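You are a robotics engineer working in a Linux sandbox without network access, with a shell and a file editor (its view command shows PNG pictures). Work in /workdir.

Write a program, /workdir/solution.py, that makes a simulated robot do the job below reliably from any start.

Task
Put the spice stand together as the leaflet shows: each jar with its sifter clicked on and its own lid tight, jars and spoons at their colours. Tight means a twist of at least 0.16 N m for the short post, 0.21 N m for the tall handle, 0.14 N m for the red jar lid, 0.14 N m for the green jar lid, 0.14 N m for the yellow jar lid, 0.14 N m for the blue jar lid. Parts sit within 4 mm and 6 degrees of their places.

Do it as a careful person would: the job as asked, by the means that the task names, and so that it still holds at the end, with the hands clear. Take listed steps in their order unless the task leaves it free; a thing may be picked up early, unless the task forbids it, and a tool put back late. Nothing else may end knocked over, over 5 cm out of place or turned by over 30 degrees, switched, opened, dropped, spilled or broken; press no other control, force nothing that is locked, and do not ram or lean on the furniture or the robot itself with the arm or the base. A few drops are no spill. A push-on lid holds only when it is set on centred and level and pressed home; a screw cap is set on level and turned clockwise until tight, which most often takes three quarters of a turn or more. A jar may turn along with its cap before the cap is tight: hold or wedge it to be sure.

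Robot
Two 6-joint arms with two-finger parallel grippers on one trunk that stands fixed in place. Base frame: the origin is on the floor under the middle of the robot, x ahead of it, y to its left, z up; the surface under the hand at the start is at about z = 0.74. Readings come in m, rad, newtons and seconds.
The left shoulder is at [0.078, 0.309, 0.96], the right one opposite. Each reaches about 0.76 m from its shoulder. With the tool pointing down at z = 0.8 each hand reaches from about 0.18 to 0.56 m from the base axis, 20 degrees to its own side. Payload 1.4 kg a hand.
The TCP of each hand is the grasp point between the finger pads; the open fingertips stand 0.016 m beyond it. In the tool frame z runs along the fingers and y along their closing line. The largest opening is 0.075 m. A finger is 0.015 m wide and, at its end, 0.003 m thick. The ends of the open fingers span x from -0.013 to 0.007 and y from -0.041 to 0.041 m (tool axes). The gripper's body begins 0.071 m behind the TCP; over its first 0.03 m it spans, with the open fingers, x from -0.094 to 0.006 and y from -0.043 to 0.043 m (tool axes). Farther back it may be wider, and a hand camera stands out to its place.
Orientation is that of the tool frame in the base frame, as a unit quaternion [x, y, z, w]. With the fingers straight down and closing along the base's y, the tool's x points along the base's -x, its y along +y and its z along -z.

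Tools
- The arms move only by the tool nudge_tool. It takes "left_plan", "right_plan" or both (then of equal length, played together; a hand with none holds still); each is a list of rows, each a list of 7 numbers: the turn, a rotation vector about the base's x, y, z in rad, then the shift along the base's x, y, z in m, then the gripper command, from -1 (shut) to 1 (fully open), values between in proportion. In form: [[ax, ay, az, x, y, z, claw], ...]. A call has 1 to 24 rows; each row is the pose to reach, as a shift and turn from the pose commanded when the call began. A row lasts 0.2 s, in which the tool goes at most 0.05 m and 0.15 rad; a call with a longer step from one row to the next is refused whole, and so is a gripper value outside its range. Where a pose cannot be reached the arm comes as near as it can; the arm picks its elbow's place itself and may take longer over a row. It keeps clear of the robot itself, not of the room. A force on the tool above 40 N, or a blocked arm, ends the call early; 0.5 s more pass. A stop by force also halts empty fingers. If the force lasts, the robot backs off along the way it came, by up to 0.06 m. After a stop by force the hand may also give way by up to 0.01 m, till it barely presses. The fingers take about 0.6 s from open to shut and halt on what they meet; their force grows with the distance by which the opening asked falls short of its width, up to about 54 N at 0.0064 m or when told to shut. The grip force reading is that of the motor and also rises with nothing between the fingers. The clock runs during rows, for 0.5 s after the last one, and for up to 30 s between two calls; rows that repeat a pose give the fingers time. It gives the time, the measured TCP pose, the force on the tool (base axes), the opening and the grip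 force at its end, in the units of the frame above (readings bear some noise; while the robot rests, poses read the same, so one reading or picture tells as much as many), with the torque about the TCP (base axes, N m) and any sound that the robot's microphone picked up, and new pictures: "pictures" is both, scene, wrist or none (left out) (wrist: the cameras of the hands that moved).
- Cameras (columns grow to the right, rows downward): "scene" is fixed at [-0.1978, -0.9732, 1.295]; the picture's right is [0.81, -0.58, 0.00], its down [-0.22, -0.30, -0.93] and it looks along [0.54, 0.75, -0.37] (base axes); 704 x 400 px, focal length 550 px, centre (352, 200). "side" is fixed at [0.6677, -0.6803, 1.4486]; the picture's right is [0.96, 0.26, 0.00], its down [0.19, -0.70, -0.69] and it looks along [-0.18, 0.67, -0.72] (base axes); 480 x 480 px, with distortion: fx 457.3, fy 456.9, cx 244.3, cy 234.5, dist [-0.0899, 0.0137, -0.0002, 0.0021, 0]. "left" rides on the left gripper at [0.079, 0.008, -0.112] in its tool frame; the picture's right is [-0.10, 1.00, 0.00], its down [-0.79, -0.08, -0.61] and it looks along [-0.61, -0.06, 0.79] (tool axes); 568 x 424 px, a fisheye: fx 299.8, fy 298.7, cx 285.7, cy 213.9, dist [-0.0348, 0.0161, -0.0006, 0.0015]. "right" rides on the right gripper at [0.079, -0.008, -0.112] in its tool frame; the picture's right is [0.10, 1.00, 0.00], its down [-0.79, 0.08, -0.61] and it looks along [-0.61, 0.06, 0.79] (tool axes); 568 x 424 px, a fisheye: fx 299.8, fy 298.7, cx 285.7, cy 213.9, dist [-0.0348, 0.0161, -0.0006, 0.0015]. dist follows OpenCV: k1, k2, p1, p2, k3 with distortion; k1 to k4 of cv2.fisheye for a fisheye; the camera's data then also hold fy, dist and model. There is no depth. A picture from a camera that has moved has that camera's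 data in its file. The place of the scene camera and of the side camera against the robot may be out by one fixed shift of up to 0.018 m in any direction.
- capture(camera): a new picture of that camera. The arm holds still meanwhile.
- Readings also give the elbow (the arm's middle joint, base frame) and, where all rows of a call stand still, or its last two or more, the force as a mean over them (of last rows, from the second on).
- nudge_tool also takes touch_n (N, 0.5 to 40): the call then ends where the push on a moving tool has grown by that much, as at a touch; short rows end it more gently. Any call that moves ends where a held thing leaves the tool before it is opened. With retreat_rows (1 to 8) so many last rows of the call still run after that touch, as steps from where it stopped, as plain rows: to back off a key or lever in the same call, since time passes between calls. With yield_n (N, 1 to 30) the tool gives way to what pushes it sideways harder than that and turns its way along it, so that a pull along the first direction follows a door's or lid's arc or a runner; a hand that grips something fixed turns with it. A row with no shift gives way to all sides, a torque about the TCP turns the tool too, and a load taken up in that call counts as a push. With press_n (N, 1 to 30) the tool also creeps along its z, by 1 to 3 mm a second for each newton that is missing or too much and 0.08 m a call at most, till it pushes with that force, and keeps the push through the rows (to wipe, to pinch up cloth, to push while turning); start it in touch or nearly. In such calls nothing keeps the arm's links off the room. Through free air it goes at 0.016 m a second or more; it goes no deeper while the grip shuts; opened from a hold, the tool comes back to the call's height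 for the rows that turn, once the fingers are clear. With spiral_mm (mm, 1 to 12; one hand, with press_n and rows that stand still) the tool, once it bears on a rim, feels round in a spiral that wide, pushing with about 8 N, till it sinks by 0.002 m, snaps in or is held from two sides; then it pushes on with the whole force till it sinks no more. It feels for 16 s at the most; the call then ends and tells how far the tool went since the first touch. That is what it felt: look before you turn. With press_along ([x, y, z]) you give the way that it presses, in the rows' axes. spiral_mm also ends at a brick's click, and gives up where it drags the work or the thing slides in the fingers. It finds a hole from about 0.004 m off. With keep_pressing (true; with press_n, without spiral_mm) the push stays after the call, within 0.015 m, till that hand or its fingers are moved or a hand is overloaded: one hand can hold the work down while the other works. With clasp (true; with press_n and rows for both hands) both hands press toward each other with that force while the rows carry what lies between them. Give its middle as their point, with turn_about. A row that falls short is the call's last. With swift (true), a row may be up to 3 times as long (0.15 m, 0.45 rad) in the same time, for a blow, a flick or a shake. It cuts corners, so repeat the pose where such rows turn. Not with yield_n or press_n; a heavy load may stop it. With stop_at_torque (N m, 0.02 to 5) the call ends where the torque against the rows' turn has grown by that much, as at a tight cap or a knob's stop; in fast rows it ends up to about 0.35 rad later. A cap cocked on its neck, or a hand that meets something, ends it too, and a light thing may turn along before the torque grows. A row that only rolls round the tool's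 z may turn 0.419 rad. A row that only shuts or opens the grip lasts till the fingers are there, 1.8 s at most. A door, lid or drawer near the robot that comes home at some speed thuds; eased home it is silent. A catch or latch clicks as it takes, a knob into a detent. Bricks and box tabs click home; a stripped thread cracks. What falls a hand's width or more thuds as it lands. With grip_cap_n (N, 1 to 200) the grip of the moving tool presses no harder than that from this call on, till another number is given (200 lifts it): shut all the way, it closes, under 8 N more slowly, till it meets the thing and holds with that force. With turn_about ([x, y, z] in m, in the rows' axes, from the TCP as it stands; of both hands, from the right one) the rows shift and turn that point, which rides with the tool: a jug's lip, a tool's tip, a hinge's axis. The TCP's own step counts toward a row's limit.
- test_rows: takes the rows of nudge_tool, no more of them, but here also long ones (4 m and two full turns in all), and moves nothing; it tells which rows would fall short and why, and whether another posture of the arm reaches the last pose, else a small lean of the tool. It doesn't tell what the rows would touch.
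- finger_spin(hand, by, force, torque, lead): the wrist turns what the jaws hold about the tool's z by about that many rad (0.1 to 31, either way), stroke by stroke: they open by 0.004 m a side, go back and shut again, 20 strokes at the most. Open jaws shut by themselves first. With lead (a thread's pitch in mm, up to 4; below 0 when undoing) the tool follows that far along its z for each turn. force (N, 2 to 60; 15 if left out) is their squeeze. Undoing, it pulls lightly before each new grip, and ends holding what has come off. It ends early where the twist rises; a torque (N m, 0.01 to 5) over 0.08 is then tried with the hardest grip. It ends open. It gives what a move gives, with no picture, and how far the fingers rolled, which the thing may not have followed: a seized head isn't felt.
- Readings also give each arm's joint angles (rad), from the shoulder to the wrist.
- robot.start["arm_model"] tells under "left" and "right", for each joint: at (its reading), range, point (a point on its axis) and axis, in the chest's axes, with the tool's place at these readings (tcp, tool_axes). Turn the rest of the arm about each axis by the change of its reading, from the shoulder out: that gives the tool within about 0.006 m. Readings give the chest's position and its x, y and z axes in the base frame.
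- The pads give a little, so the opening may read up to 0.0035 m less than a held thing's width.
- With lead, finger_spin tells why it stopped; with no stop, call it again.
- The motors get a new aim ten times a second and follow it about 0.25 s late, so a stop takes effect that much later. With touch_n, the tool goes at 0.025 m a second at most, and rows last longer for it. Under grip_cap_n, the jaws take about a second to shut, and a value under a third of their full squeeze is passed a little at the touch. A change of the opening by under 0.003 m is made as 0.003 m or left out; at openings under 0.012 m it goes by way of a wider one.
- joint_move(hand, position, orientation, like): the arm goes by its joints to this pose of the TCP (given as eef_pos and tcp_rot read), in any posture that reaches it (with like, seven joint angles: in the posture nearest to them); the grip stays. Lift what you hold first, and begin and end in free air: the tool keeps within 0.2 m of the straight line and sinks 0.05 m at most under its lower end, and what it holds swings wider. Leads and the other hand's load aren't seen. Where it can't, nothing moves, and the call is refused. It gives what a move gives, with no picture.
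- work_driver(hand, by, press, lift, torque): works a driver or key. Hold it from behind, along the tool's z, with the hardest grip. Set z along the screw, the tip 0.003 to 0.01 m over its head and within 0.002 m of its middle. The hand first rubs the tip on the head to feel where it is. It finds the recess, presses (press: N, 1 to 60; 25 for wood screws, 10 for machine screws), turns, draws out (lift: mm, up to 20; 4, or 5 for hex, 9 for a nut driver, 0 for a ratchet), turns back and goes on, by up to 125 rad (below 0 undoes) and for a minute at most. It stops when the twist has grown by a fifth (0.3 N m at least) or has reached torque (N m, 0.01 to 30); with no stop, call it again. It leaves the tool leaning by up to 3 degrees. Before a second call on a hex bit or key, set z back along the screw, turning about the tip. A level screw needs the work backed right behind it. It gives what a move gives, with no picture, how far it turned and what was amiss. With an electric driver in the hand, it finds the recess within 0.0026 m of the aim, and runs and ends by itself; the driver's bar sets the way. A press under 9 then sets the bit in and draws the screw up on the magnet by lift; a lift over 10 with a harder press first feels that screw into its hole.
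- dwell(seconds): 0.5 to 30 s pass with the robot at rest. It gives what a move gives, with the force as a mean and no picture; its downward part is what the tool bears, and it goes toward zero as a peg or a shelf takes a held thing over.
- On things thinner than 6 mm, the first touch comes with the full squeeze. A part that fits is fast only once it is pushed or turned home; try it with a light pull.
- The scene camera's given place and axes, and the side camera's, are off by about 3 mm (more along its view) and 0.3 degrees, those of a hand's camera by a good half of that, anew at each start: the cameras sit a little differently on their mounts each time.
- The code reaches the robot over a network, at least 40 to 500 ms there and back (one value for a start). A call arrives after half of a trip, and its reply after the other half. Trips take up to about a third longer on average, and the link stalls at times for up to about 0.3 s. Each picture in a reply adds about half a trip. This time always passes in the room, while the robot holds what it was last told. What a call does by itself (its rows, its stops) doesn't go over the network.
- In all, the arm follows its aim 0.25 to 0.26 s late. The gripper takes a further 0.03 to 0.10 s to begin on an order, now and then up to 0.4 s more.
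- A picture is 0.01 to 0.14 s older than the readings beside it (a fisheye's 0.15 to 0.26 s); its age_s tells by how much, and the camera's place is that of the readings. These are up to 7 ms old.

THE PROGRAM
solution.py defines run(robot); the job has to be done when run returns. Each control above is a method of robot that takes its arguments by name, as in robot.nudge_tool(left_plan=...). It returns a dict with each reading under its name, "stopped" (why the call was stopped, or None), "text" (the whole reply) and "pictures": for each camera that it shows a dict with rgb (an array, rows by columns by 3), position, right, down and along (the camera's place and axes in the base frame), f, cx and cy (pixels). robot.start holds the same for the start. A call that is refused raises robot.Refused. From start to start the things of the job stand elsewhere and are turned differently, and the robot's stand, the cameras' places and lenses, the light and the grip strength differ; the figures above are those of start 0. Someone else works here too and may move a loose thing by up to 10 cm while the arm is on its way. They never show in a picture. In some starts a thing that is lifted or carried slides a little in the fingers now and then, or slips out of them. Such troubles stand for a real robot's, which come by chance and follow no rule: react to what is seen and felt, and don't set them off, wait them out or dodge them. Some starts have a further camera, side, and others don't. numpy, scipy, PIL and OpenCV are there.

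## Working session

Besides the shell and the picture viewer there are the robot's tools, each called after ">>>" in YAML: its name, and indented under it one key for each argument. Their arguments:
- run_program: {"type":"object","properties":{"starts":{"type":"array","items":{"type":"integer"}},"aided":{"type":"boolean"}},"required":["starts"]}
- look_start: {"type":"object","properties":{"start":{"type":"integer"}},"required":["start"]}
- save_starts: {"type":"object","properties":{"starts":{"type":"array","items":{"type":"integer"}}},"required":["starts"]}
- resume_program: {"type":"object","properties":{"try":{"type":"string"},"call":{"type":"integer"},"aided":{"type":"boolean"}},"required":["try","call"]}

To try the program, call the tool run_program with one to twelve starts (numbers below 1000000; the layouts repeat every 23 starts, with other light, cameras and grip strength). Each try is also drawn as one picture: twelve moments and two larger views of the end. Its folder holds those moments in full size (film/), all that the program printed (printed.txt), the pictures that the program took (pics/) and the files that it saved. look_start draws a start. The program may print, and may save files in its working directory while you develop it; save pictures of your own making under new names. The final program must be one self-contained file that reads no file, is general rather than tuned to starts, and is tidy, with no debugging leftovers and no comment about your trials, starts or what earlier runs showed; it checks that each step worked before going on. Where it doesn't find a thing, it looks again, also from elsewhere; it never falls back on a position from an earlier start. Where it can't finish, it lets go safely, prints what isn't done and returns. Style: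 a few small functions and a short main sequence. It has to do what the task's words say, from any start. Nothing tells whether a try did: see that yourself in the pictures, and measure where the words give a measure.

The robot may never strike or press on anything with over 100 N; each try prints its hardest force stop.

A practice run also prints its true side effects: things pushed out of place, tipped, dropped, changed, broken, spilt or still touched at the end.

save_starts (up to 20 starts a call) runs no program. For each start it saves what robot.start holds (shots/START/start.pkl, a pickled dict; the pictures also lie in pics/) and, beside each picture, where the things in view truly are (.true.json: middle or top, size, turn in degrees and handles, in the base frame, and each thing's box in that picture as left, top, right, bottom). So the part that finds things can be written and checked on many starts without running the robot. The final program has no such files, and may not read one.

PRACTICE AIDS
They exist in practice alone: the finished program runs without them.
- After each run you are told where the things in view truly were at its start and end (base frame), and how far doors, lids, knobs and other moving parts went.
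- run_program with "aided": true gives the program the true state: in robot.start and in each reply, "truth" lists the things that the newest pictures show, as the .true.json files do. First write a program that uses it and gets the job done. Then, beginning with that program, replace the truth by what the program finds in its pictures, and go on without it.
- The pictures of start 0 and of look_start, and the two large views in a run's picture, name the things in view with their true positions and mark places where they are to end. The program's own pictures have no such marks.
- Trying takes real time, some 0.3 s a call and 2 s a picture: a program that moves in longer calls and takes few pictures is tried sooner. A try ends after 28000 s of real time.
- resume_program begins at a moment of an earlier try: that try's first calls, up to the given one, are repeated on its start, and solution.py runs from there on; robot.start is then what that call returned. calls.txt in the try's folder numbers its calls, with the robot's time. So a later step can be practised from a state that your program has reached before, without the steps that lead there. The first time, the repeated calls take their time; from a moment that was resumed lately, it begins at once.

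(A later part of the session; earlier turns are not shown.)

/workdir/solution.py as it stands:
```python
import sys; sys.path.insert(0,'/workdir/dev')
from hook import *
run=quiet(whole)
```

View /workdir/runs/041_start77/film.png

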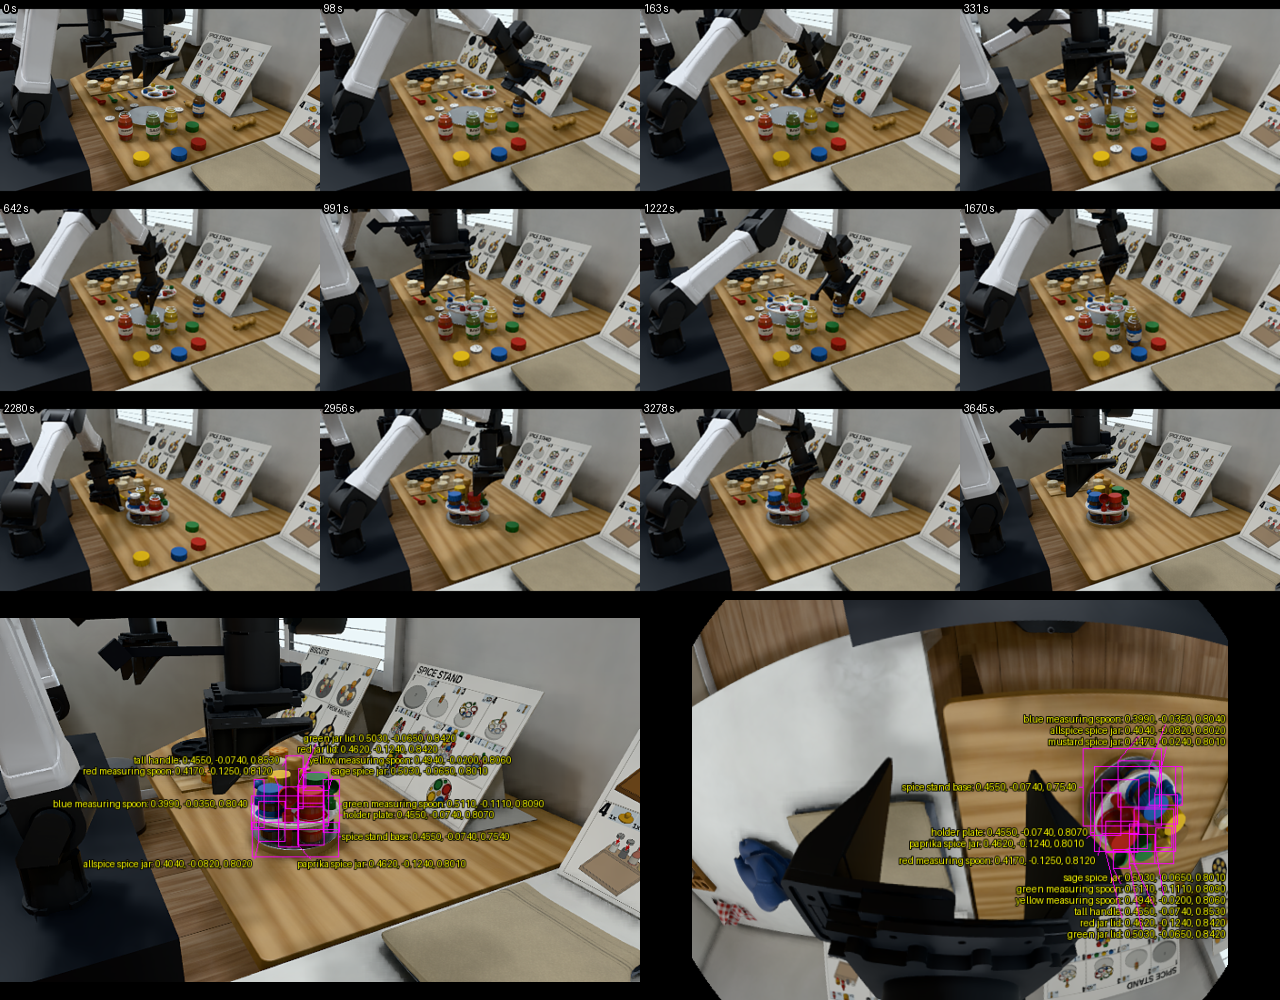

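```bash
cd /workdir && ls && wc -l src/*.py && cat build.py
```

```text
build.py
dev
pics
runs
shots
solution.py
src
src_036
src_040
src_041
start0
tools_truth.py
   141 src/a_geometry.py
   217 src/b_parts.py
   163 src/c_vision.py
   304 src/d_scene.py
   153 src/e_arm.py
   463 src/f_plan.py
   332 src/g_hands.py
   338 src/h_job.py
  2111 total
import glob,sys
text=''.join(open(f).read() for f in sorted(glob.glob('/workdir/src/[a-z]_*.py')))
open('/workdir/dev/sol.py','w').write(text)
if len(sys.argv)>1:
    open('/workdir/solution.py','w').write(text+('' if sys.argv[1]=='final' else '\n\n'+open('/workdir/dev/hook.py').read()+'\n'+open(sys.argv[1]).read()))
```

```bash
cd /workdir && ls runs | tail -30 && diff -r src src_041 && echo same
```

```text
039_start0
039_start11
039_start14
039_start2
039_start5
039_start8
040_start24
040_start25
040_start27
040_start30
040_start34
040_start35
040_start36
040_start37
040_start38
040_start41
040_start43
040_start44
041_start69
041_start72
041_start74
041_start75
041_start77
041_start78
041_start79
041_start85
041_start86
041_start88
041_start89
041_start91
same
```

```bash
cd /workdir && cat src/a_geometry.py src/b_parts.py
```

```text
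"""Puts the spice stand together: post, plate, handle, jars, sifters, lids, spoons."""
from collections import namedtuple
from functools import cache

import cv2
import numpy as np
from scipy.spatial import ConvexHull
from scipy.spatial.transform import Rotation

# ---------------------------------------------------------------- geometry

X, Y, Z = np.eye(3)
TABLE = 0.74
MM = 0.001


def norm(v):
    return np.linalg.norm(v, axis=-1)


def unit(v):
    return v / np.maximum(norm(v), 1e-12)[..., None]


def turn(v):
    v = np.asarray(v, float)
    return Rotation.from_rotvec(v.reshape(-1, 3)).as_matrix().reshape(v.shape[:-1] + (3, 3))


def rotvec(R):
    return Rotation.from_matrix(R[..., :3, :3]).as_rotvec()


def frame(R=np.eye(3), p=np.zeros(3)):
    T = np.zeros(np.broadcast_shapes(np.shape(R)[:-2], np.shape(p)[:-1]) + (4, 4))
    T[..., :3, :3], T[..., :3, 3], T[..., 3, 3] = R, p, 1
    return T


def about(axis, angle):
    return frame(turn(np.multiply.outer(angle, axis)))


def shift(p):
    return frame(p=p)


def twist(v):
    return frame(turn(v[:3]), v[3:6])


def inv(T):
    return np.linalg.inv(T)


def apply(T, points):
    return points @ np.swapaxes(T[..., :3, :3], -1, -2) + (T[:3, 3] if T.ndim == 2 else T[..., None, :3, 3])


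def polar(radius, angle):
    return np.stack([radius * np.cos(angle), radius * np.sin(angle), 0 * radius * angle], -1)


def circle(n):
    return np.arange(n) * 2 * np.pi / n


def adjoint(T):
    """Maps a small turn and shift in the frame T to the same motion in the base frame."""
    R = T[:3, :3]
    return np.block([[R, np.zeros((3, 3))], [np.cross(T[:3, 3], R.T).T, R]])


def tool_pose(p, yaw=0.0, pitch=0.0, roll=0.0):
    """The tool at p, leaning by pitch from straight down toward the heading yaw."""
    return shift(p) @ about(Z, yaw) @ about(Y, np.pi - pitch) @ about(Z, roll)


# ---------------------------------------------------------------- kinematics

LIMITS = np.array([[-2.58, 3.01], [-1.53, 2.05], [0.035, 3.05], [-1.535, 1.535], [0.035, 3.10], [-2.06, 2.06]])


def shoulder(side):
    return np.array([0.06, 0.3 * side, 0.96])


def links(side, q):
    """The frames of the six joints and of the tool, for one or many sets of joint angles."""
    steps = [shift(shoulder(side)) @ about(Z, -side * q[..., 0]),
             shift(0.02 * X) @ about(Y, q[..., 1]),
             shift(0.264 * Z) @ about(Y, q[..., 2] - np.pi / 2),
             shift([0.245, 0, 0.06]) @ about(Y, q[..., 3] - np.pi / 2),
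             shift(-0.074 * Z) @ about(X, side * (q[..., 4] - np.pi / 2)),
             about(Z, side * q[..., 5]),
             about(Y, np.pi) @ shift([0.044, 0, 0.1663])]
    for k in range(1, 7):
        steps[k] = steps[k - 1] @ steps[k]
    return steps


def fk(side, q):
    return links(side, q)[-1]


def screws(side, q):
    """The motion (turn, then shift of the base origin) that each joint gives the tool."""
    chain = links(side, q)
    axes = np.stack([T[..., :3, :3] @ axis for T, axis in zip(chain, (-side * Z, Y, Y, Y, side * X, side * Z))], -1)
    return np.concatenate([axes, np.cross(np.stack([T[..., :3, 3] for T in chain[:6]], -1), axes, axis=-2)], -2)


def jacobian(side, q, point):
    S = screws(side, q)
    return S[..., 3:, :] + np.cross(S[..., :3, :], point[..., None], axis=-2)


def margin(q):
    """How far (rad) the joints keep from their limits."""
    return np.minimum(q - LIMITS[:, 0], LIMITS[:, 1] - q).min(-1)


def ik(side, T):
    """Joint angles for one or many tool poses, and how far (rad) they keep from any limit."""
    x, z = T[..., :3, 0], T[..., :3, 2]
    hub = T[..., :3, 3] - 0.044 * x - 0.1663 * z - shoulder(side)
    heading = np.arctan2(hub[..., 1], hub[..., 0])
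    out, across = polar(1, heading), polar(1, heading + np.pi / 2)
    pitch = np.arctan2((z * out).sum(-1), -z[..., 2])
    swing = np.arcsin(np.clip((z * across).sum(-1), -1, 1))
    unrolled = -np.cos(pitch)[..., None] * out - np.sin(pitch)[..., None] * Z
    roll = np.arctan2((np.cross(unrolled, x) * z).sum(-1), (unrolled * x).sum(-1))
    r = norm(hub[..., :2]) - 0.02 - 0.074 * np.sin(pitch)
    h = hub[..., 2] + 0.074 * np.cos(pitch)
    upper, fore, crook = 0.264, np.hypot(0.245, 0.06), np.arctan2(0.06, 0.245)
    stretch = (r * r + h * h - upper ** 2 - fore ** 2) / (2 * upper * fore)
    bend = np.arccos(np.clip(stretch, -1, 1))
    lift = np.arctan2(r, h) - np.arctan2(fore * np.sin(bend), upper + fore * np.cos(bend))
    q = np.stack([-side * heading, lift, bend + crook, np.pi - pitch - lift - bend - crook,
                  np.pi / 2 + side * swing, -side * roll], -1)
    return q, np.minimum(margin(q), np.where(stretch < 1, 0.4 * bend, 1 - stretch))


# ---------------------------------------------------------------- the parts

COLOURS = ("green", "yellow", "blue", "red")
SHADES = COLOURS + ("white", "wood", "lit", "steel")
BASE_TOP, POST_TOP, PLATE_TOP, SOCKET_TOP, JAR_TOP = 16 * MM, 40 * MM, 8 * MM, 22 * MM, 91 * MM
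SIFTER_FOOT, LID_FOOT = 85 * MM, 75 * MM
HOLE_RADIUS = 24.5 * MM
HOLES = dict(zip(COLOURS, polar(50 * MM, circle(4) + np.pi / 4)))
SOCKETS = dict(zip(COLOURS, polar(67 * MM, circle(4))))
SPOONS = {"green": (105, 14.5), "yellow": (100, 12), "blue": (96, 9.5), "red": (112, 18)}


def profiles(kind, colour):
    """A part as turned solids: where each stands, and its corners as (radius, height, shade of the next face)."""
    here = np.eye(4)
    if kind == "base":
        return [(here, [(0, 0, None), (81.8, 0, None), (81.8, 16, "white"), (0, 16, None)]),
                (here, [(3.9, 16, "steel"), (3.9, 28, "steel"), (0, 28, None)])]
    if kind == "stand":
        return [(here, [(0, 0, None), (91, 0, "white"), (91, 122, "white"), (20, 122, None), (20, 165, None)])]
    if kind == "post":
        return [(here, [(0, 0, "steel"), (4.2, 0, "wood"), (13.4, 0, "wood"), (13.4, 40, "wood"), (0, 40, None)]),
                (here, [(3.9, 40, "steel"), (3.9, 60, "steel"), (0, 60, None)])]
    if kind == "handle":
        corners = [(4.2, 0), (11, 0), (11, 14), (7.5, 27), (7.3, 65), (15, 77), (15, 91), (11, 97), (0, 97)]
        return [(here, [(0, 0, "steel")] + [(r, z, "wood") for r, z in corners])]
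    if kind == "plate":
        solids = [(here, [(0, 0, None), (81.7, 0, "white"), (81.7, 8, "white"), (0, 8, None)])]
        for c in COLOURS:
            solids += [(shift(HOLES[c]), [(31, 8, None), (30, 8, c), (25.3, 8, None), (24.5, 8, None)]),
                       (shift(SOCKETS[c]), [(11, 8, None), (9.7, 8, c), (9.7, 22, c), (0, 22, None)])]
        return solids
    if kind == "jar":
        spice = "lit" if colour == "blue" else colour
        return [(here, [(23, 0, None), (23, 19, "glass"), (23, 70, "glass"), (18, 78, "glass"), (18, 91, None)]),
                (here, [(23, 19, colour), (23, 25.2, "lit"), (23, 49.9, colour), (23, 60.1, None), (23, 61, None)]),
                (here, [(21.3, 61, spice), (21.3, 68.7, spice), (13.7, 76, spice), (13.7, 80.8, spice), (0, 80.8, None)])]
    if kind == "spoon":
        length, r = SPOONS[colour]
        bowl = [(r * np.sin(a), -r * np.cos(a), colour) for a in np.linspace(0, np.pi / 2, 4)] + [(0, 0, None)]
        return [(here, [(0, 0, colour), (5.25, 0, colour), (5.25, 68, colour), (4, 77, None)]),
                (shift([4.5 * MM, 0, (length - r) * MM]) @ about(Y, np.pi / 2), bowl)]
    r, h, shade = (18.5, 8.7, "white") if kind == "sifter" else (22.9, 20.6, colour)
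    return [(here, [(0, 0, shade), (r, 0, shade), (r, h, shade), (0, h, None)])]


class Shape:
    """The edges that a part can show, and the cylinders that it fills."""

    def __init__(self, kind, colour):
        rims, flanks, rods = [], [], []
        for T, corners in profiles(kind, colour):
            rz = np.array([c[:2] for c in corners], float) * MM
            run = unit(np.diff(rz, axis=0))
            normal = run[:, ::-1] * [1, -1]
            for k, (_, _, shade) in enumerate(corners[:-1]):
                (r0, z0), (r1, z1) = rz[k], rz[k + 1]
                if z1 > z0:
                    rods.append([*apply(T, z0 * Z), *T[:3, 2], z1 - z0, max(r0, r1), min(r0, r1) * (shade != "glass")])
                if shade not in SHADES:
                    continue
                count = int(np.ceil((z1 - z0) / (4 * MM)))
                for r, z in rz[k] + np.outer(np.arange(count) + 0.5, rz[k + 1] - rz[k]) / max(count, 1):
                    flanks += [[*apply(T, z * Z), *T[:3, 2], r, *normal[k], s, SHADES.index(shade)] for s in (1, -1)]
                for end, other in ((k, k - 1), (k + 1, k + 1)):
                    if rz[end, 0] == 0 or not 0 <= other < len(run):
                        continue
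                    inward = run[k] * (k - other)
                    painted = shade not in ("lit", corners[other][2])
                    if painted or inward @ normal[other] < 0:
                        out = polar(1, circle(max(12, int(rz[end, 0] / (0.7 * MM))))) @ T[:3, :3].T
                        P, own, next_to, into = (out * a + T[:3, 2] * b for a, b in
                                                 (rz[end], normal[k], normal[other], inward))
                        rims.append(np.c_[P + T[:3, 3], np.cross(out, T[:3, 2]), into,
                                          np.full(len(out), SHADES.index(shade)), own, next_to,
                                          np.full(len(out), painted)])
        self.rims, self.flanks, self.rods = np.vstack(rims), np.array(flanks), np.array(rods)
        self.skin = np.vstack([apply(T, polar(r * MM, circle(max(6, int(r / 3)))) + z * MM * Z)
                               for T, corners in profiles(kind, colour) for r, z, _ in corners if r])

    def outline(self, eye):
        """Rows of point, tangent, inward direction and shade for the edges that face this eye."""
        sight = unit(eye - self.rims[:, :3])
        own, other = (sight * self.rims[:, 10:13]).sum(1), (sight * self.rims[:, 13:16]).sum(1)
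        rims = self.rims[(own > 0.12) & ((other < 0) | (self.rims[:, 16] > 0)), :10]
        centre, axis = self.flanks[:, :3], self.flanks[:, 3:6]
        r, nr, nz, sign, shade = self.flanks[:, 6:].T[..., None]
        height = ((eye - centre) * axis).sum(1)[:, None]
        toward = eye - centre - height * axis
        cos = (r - nz / nr * height) / np.maximum(norm(toward), 1e-6)[:, None]
        out = unit(toward) * cos + np.cross(axis, unit(toward)) * sign * np.sqrt(np.maximum(1 - cos ** 2, 0))
        flanks = np.c_[centre + r * out, nr * axis - nz * out, -nr * out - nz * axis, shade]
        return np.vstack([rims, flanks[np.abs(cos[:, 0]) < 0.9]])


class Part:
    """One thing of the job. Its frame has z along its axis and the origin at its foot."""

    def __init__(self, kind, colour=None):
        self.kind, self.colour = kind, colour
        self.name = f"{colour} {kind}" if colour else kind
        self.shape = Shape(kind, colour)
        rods = self.shape.rods
        ends = np.vstack([rods[:, :3], rods[:, :3] + rods[:, 3:6] * rods[:, 6:7]])
        self.height = SPOONS[colour][0] * MM if kind == "spoon" else ends[:, 2].max()
        self.radius = rods[:, 7].max()
        self.reach = norm(self.shape.skin - self.height / 2 * Z).max()
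        self.round, self.long = kind not in ("plate", "spoon"), kind in ("post", "handle", "spoon")
        self.parent, self.local, self.slot = None, np.eye(4), None
        self.holder, self.seat = None, None
        self.lost, self.seated, self.done, self.evidence = True, False, False, 0

    @property
    def found(self):
        return not self.lost and getattr(self.parent, "found", True)

    @property
    def vague(self):
        return not self.seated and (self.lost or self.evidence < 0.42)

    @property
    def loose(self):
        return not self.seated and self.kind not in ("base", "plate", "stand")

    @property
    def pose(self):
        return self.parent.pose @ self.local

    @property
    def middle(self):
        return apply(self.pose, self.height / 2 * Z)

    @property
    def lying(self):
        return self.pose[2, 2] < 0.7

    @property
    def place(self):
        return self.holder.pose @ self.seat

    def spins(self, pose):
        """Whether it is all the same how the part is turned about its axis when it is put there."""
        return self.round or (self.kind == "spoon" and pose[2, 2] > 0.7)

    def rest(self, lying):
        """Its pose when it rests on a surface with its middle over the origin."""
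        if not lying:
            return np.eye(4)
        if self.kind == "spoon":
            length, r = SPOONS[self.colour]
            foot, slope = 5 * MM, (r - 9.5) / (length - r)
        else:
            foot, slope = {"post": (13.5 * MM, 0), "handle": (11 * MM, 0.052), "jar": (23 * MM, 0)}[self.kind]
        return shift([self.height / 2, 0, foot]) @ about(Y, slope - np.pi / 2)

    def attitudes(self):
        """The rests in which to look for it: the one in which it is laid out and, later, one after a fall."""
        if self.kind == "plate":
            return [shift(12 * MM * Z)] + [self.rest(False)] * bool(self.parent)
        topples = self.parent and self.kind in ("post", "handle", "jar")
        return [self.rest(self.long)] + ([self.rest(not self.long)] if topples else [])

    def rods(self, pose=None):
        pose = self.pose if pose is None else pose
        rods = self.shape.rods
        return np.c_[apply(pose, rods[:, :3]), rods[:, 3:6] @ pose[:3, :3].T, rods[:, 6:]]

    def distance(self, points):
        """How far the points keep from this part."""
        local = apply(inv(self.pose), points)
        nearest = np.full(points.shape[:-1], np.inf)
        for k, rod in enumerate(self.shape.rods):
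            along = (local - rod[:3]) @ rod[3:6]
            side = np.sqrt(np.maximum(((local - rod[:3]) ** 2).sum(-1) - along ** 2, 0)) - rod[7]
            if self.kind == "plate" and k == 0:
                side = np.maximum(side, HOLE_RADIUS - norm(np.abs(local[..., :2]) - HOLES["green"][:2]))
            end = np.abs(along - rod[6] / 2) - rod[6] / 2
            outside = np.hypot(np.maximum(side, 0), np.maximum(end, 0))
            nearest = np.minimum(nearest, outside + np.minimum(np.maximum(side, end), 0))
        return nearest


# ---------------------------------------------------------------- the hand

def finger_balls():
    """One finger as balls (x, y, z, radius), its pad lying in the plane y = 0."""
    levels, width, thick = (-62, -52, -45, -35, -20, 0, 16), (102, 102, 78, 57, 39, 20, 6), (26, 26, 20, 16, 10, 6, 3)
    balls = []
    for z in (14.5, 11, 6.5, 1, -6, -14, -23, -33, -44, -58):
        r, far = np.interp(z, levels, thick) / 2, np.interp(z, levels, width)
        balls += [(x, r, z, r) for x in np.linspace(6 - r, r - far, 3 if z > 5 else 4 if z > -10 else 5)]
    return np.array(balls) * MM


FINGER, EYE = finger_balls(), np.array([79, 0, -112]) * MM
BODY = np.array([(x, y, -78, 15) for x in (-6, -31, -57, -82) for y in (-31, 0, 31)]
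                + [(-44, 0, z, 35) for z in (-108, -140)]) * MM


def hand_balls(side, gap):
    """Fingers, body and, last, the camera on its stick, as balls in the tool frame, for one or many openings."""
    camera = [(x, 8 * side, -122, 7) for x in (0, 14, 28, 42, 56, 70)] + [(87, 9 * side, -122, 19)]
    balls = np.vstack([FINGER, FINGER * [1, -1, 1, 1], BODY, np.array(camera) * MM])
    travel = np.repeat([0.5, -0.5, 0], [len(FINGER), len(FINGER), len(BODY) + len(camera)])
    return balls + np.multiply.outer(gap, np.outer(travel, [0, 1, 0, 0]))


def arm_balls(side, q, gap):
    """Centres and radii of hand, wrist and forearm, with a margin that grows away from the TCP."""
    chain, hand = links(side, q), hand_balls(side, gap)
    elbow, wrist, knuckle = (chain[k][..., :3, 3] for k in (2, 3, 4))
    limb = np.stack([knuckle, wrist, 0.75 * wrist + 0.25 * elbow, (wrist + elbow) / 2], -2)
    shut = hand_balls(side, 0)
    radii = np.r_[shut[:, 3] + 0.03 * np.maximum(norm(shut[:, :3]) - 0.02, 0), np.full(4, 0.04)]
    return np.concatenate([apply(chain[6], hand[..., :3]), limb], -2), radii
```

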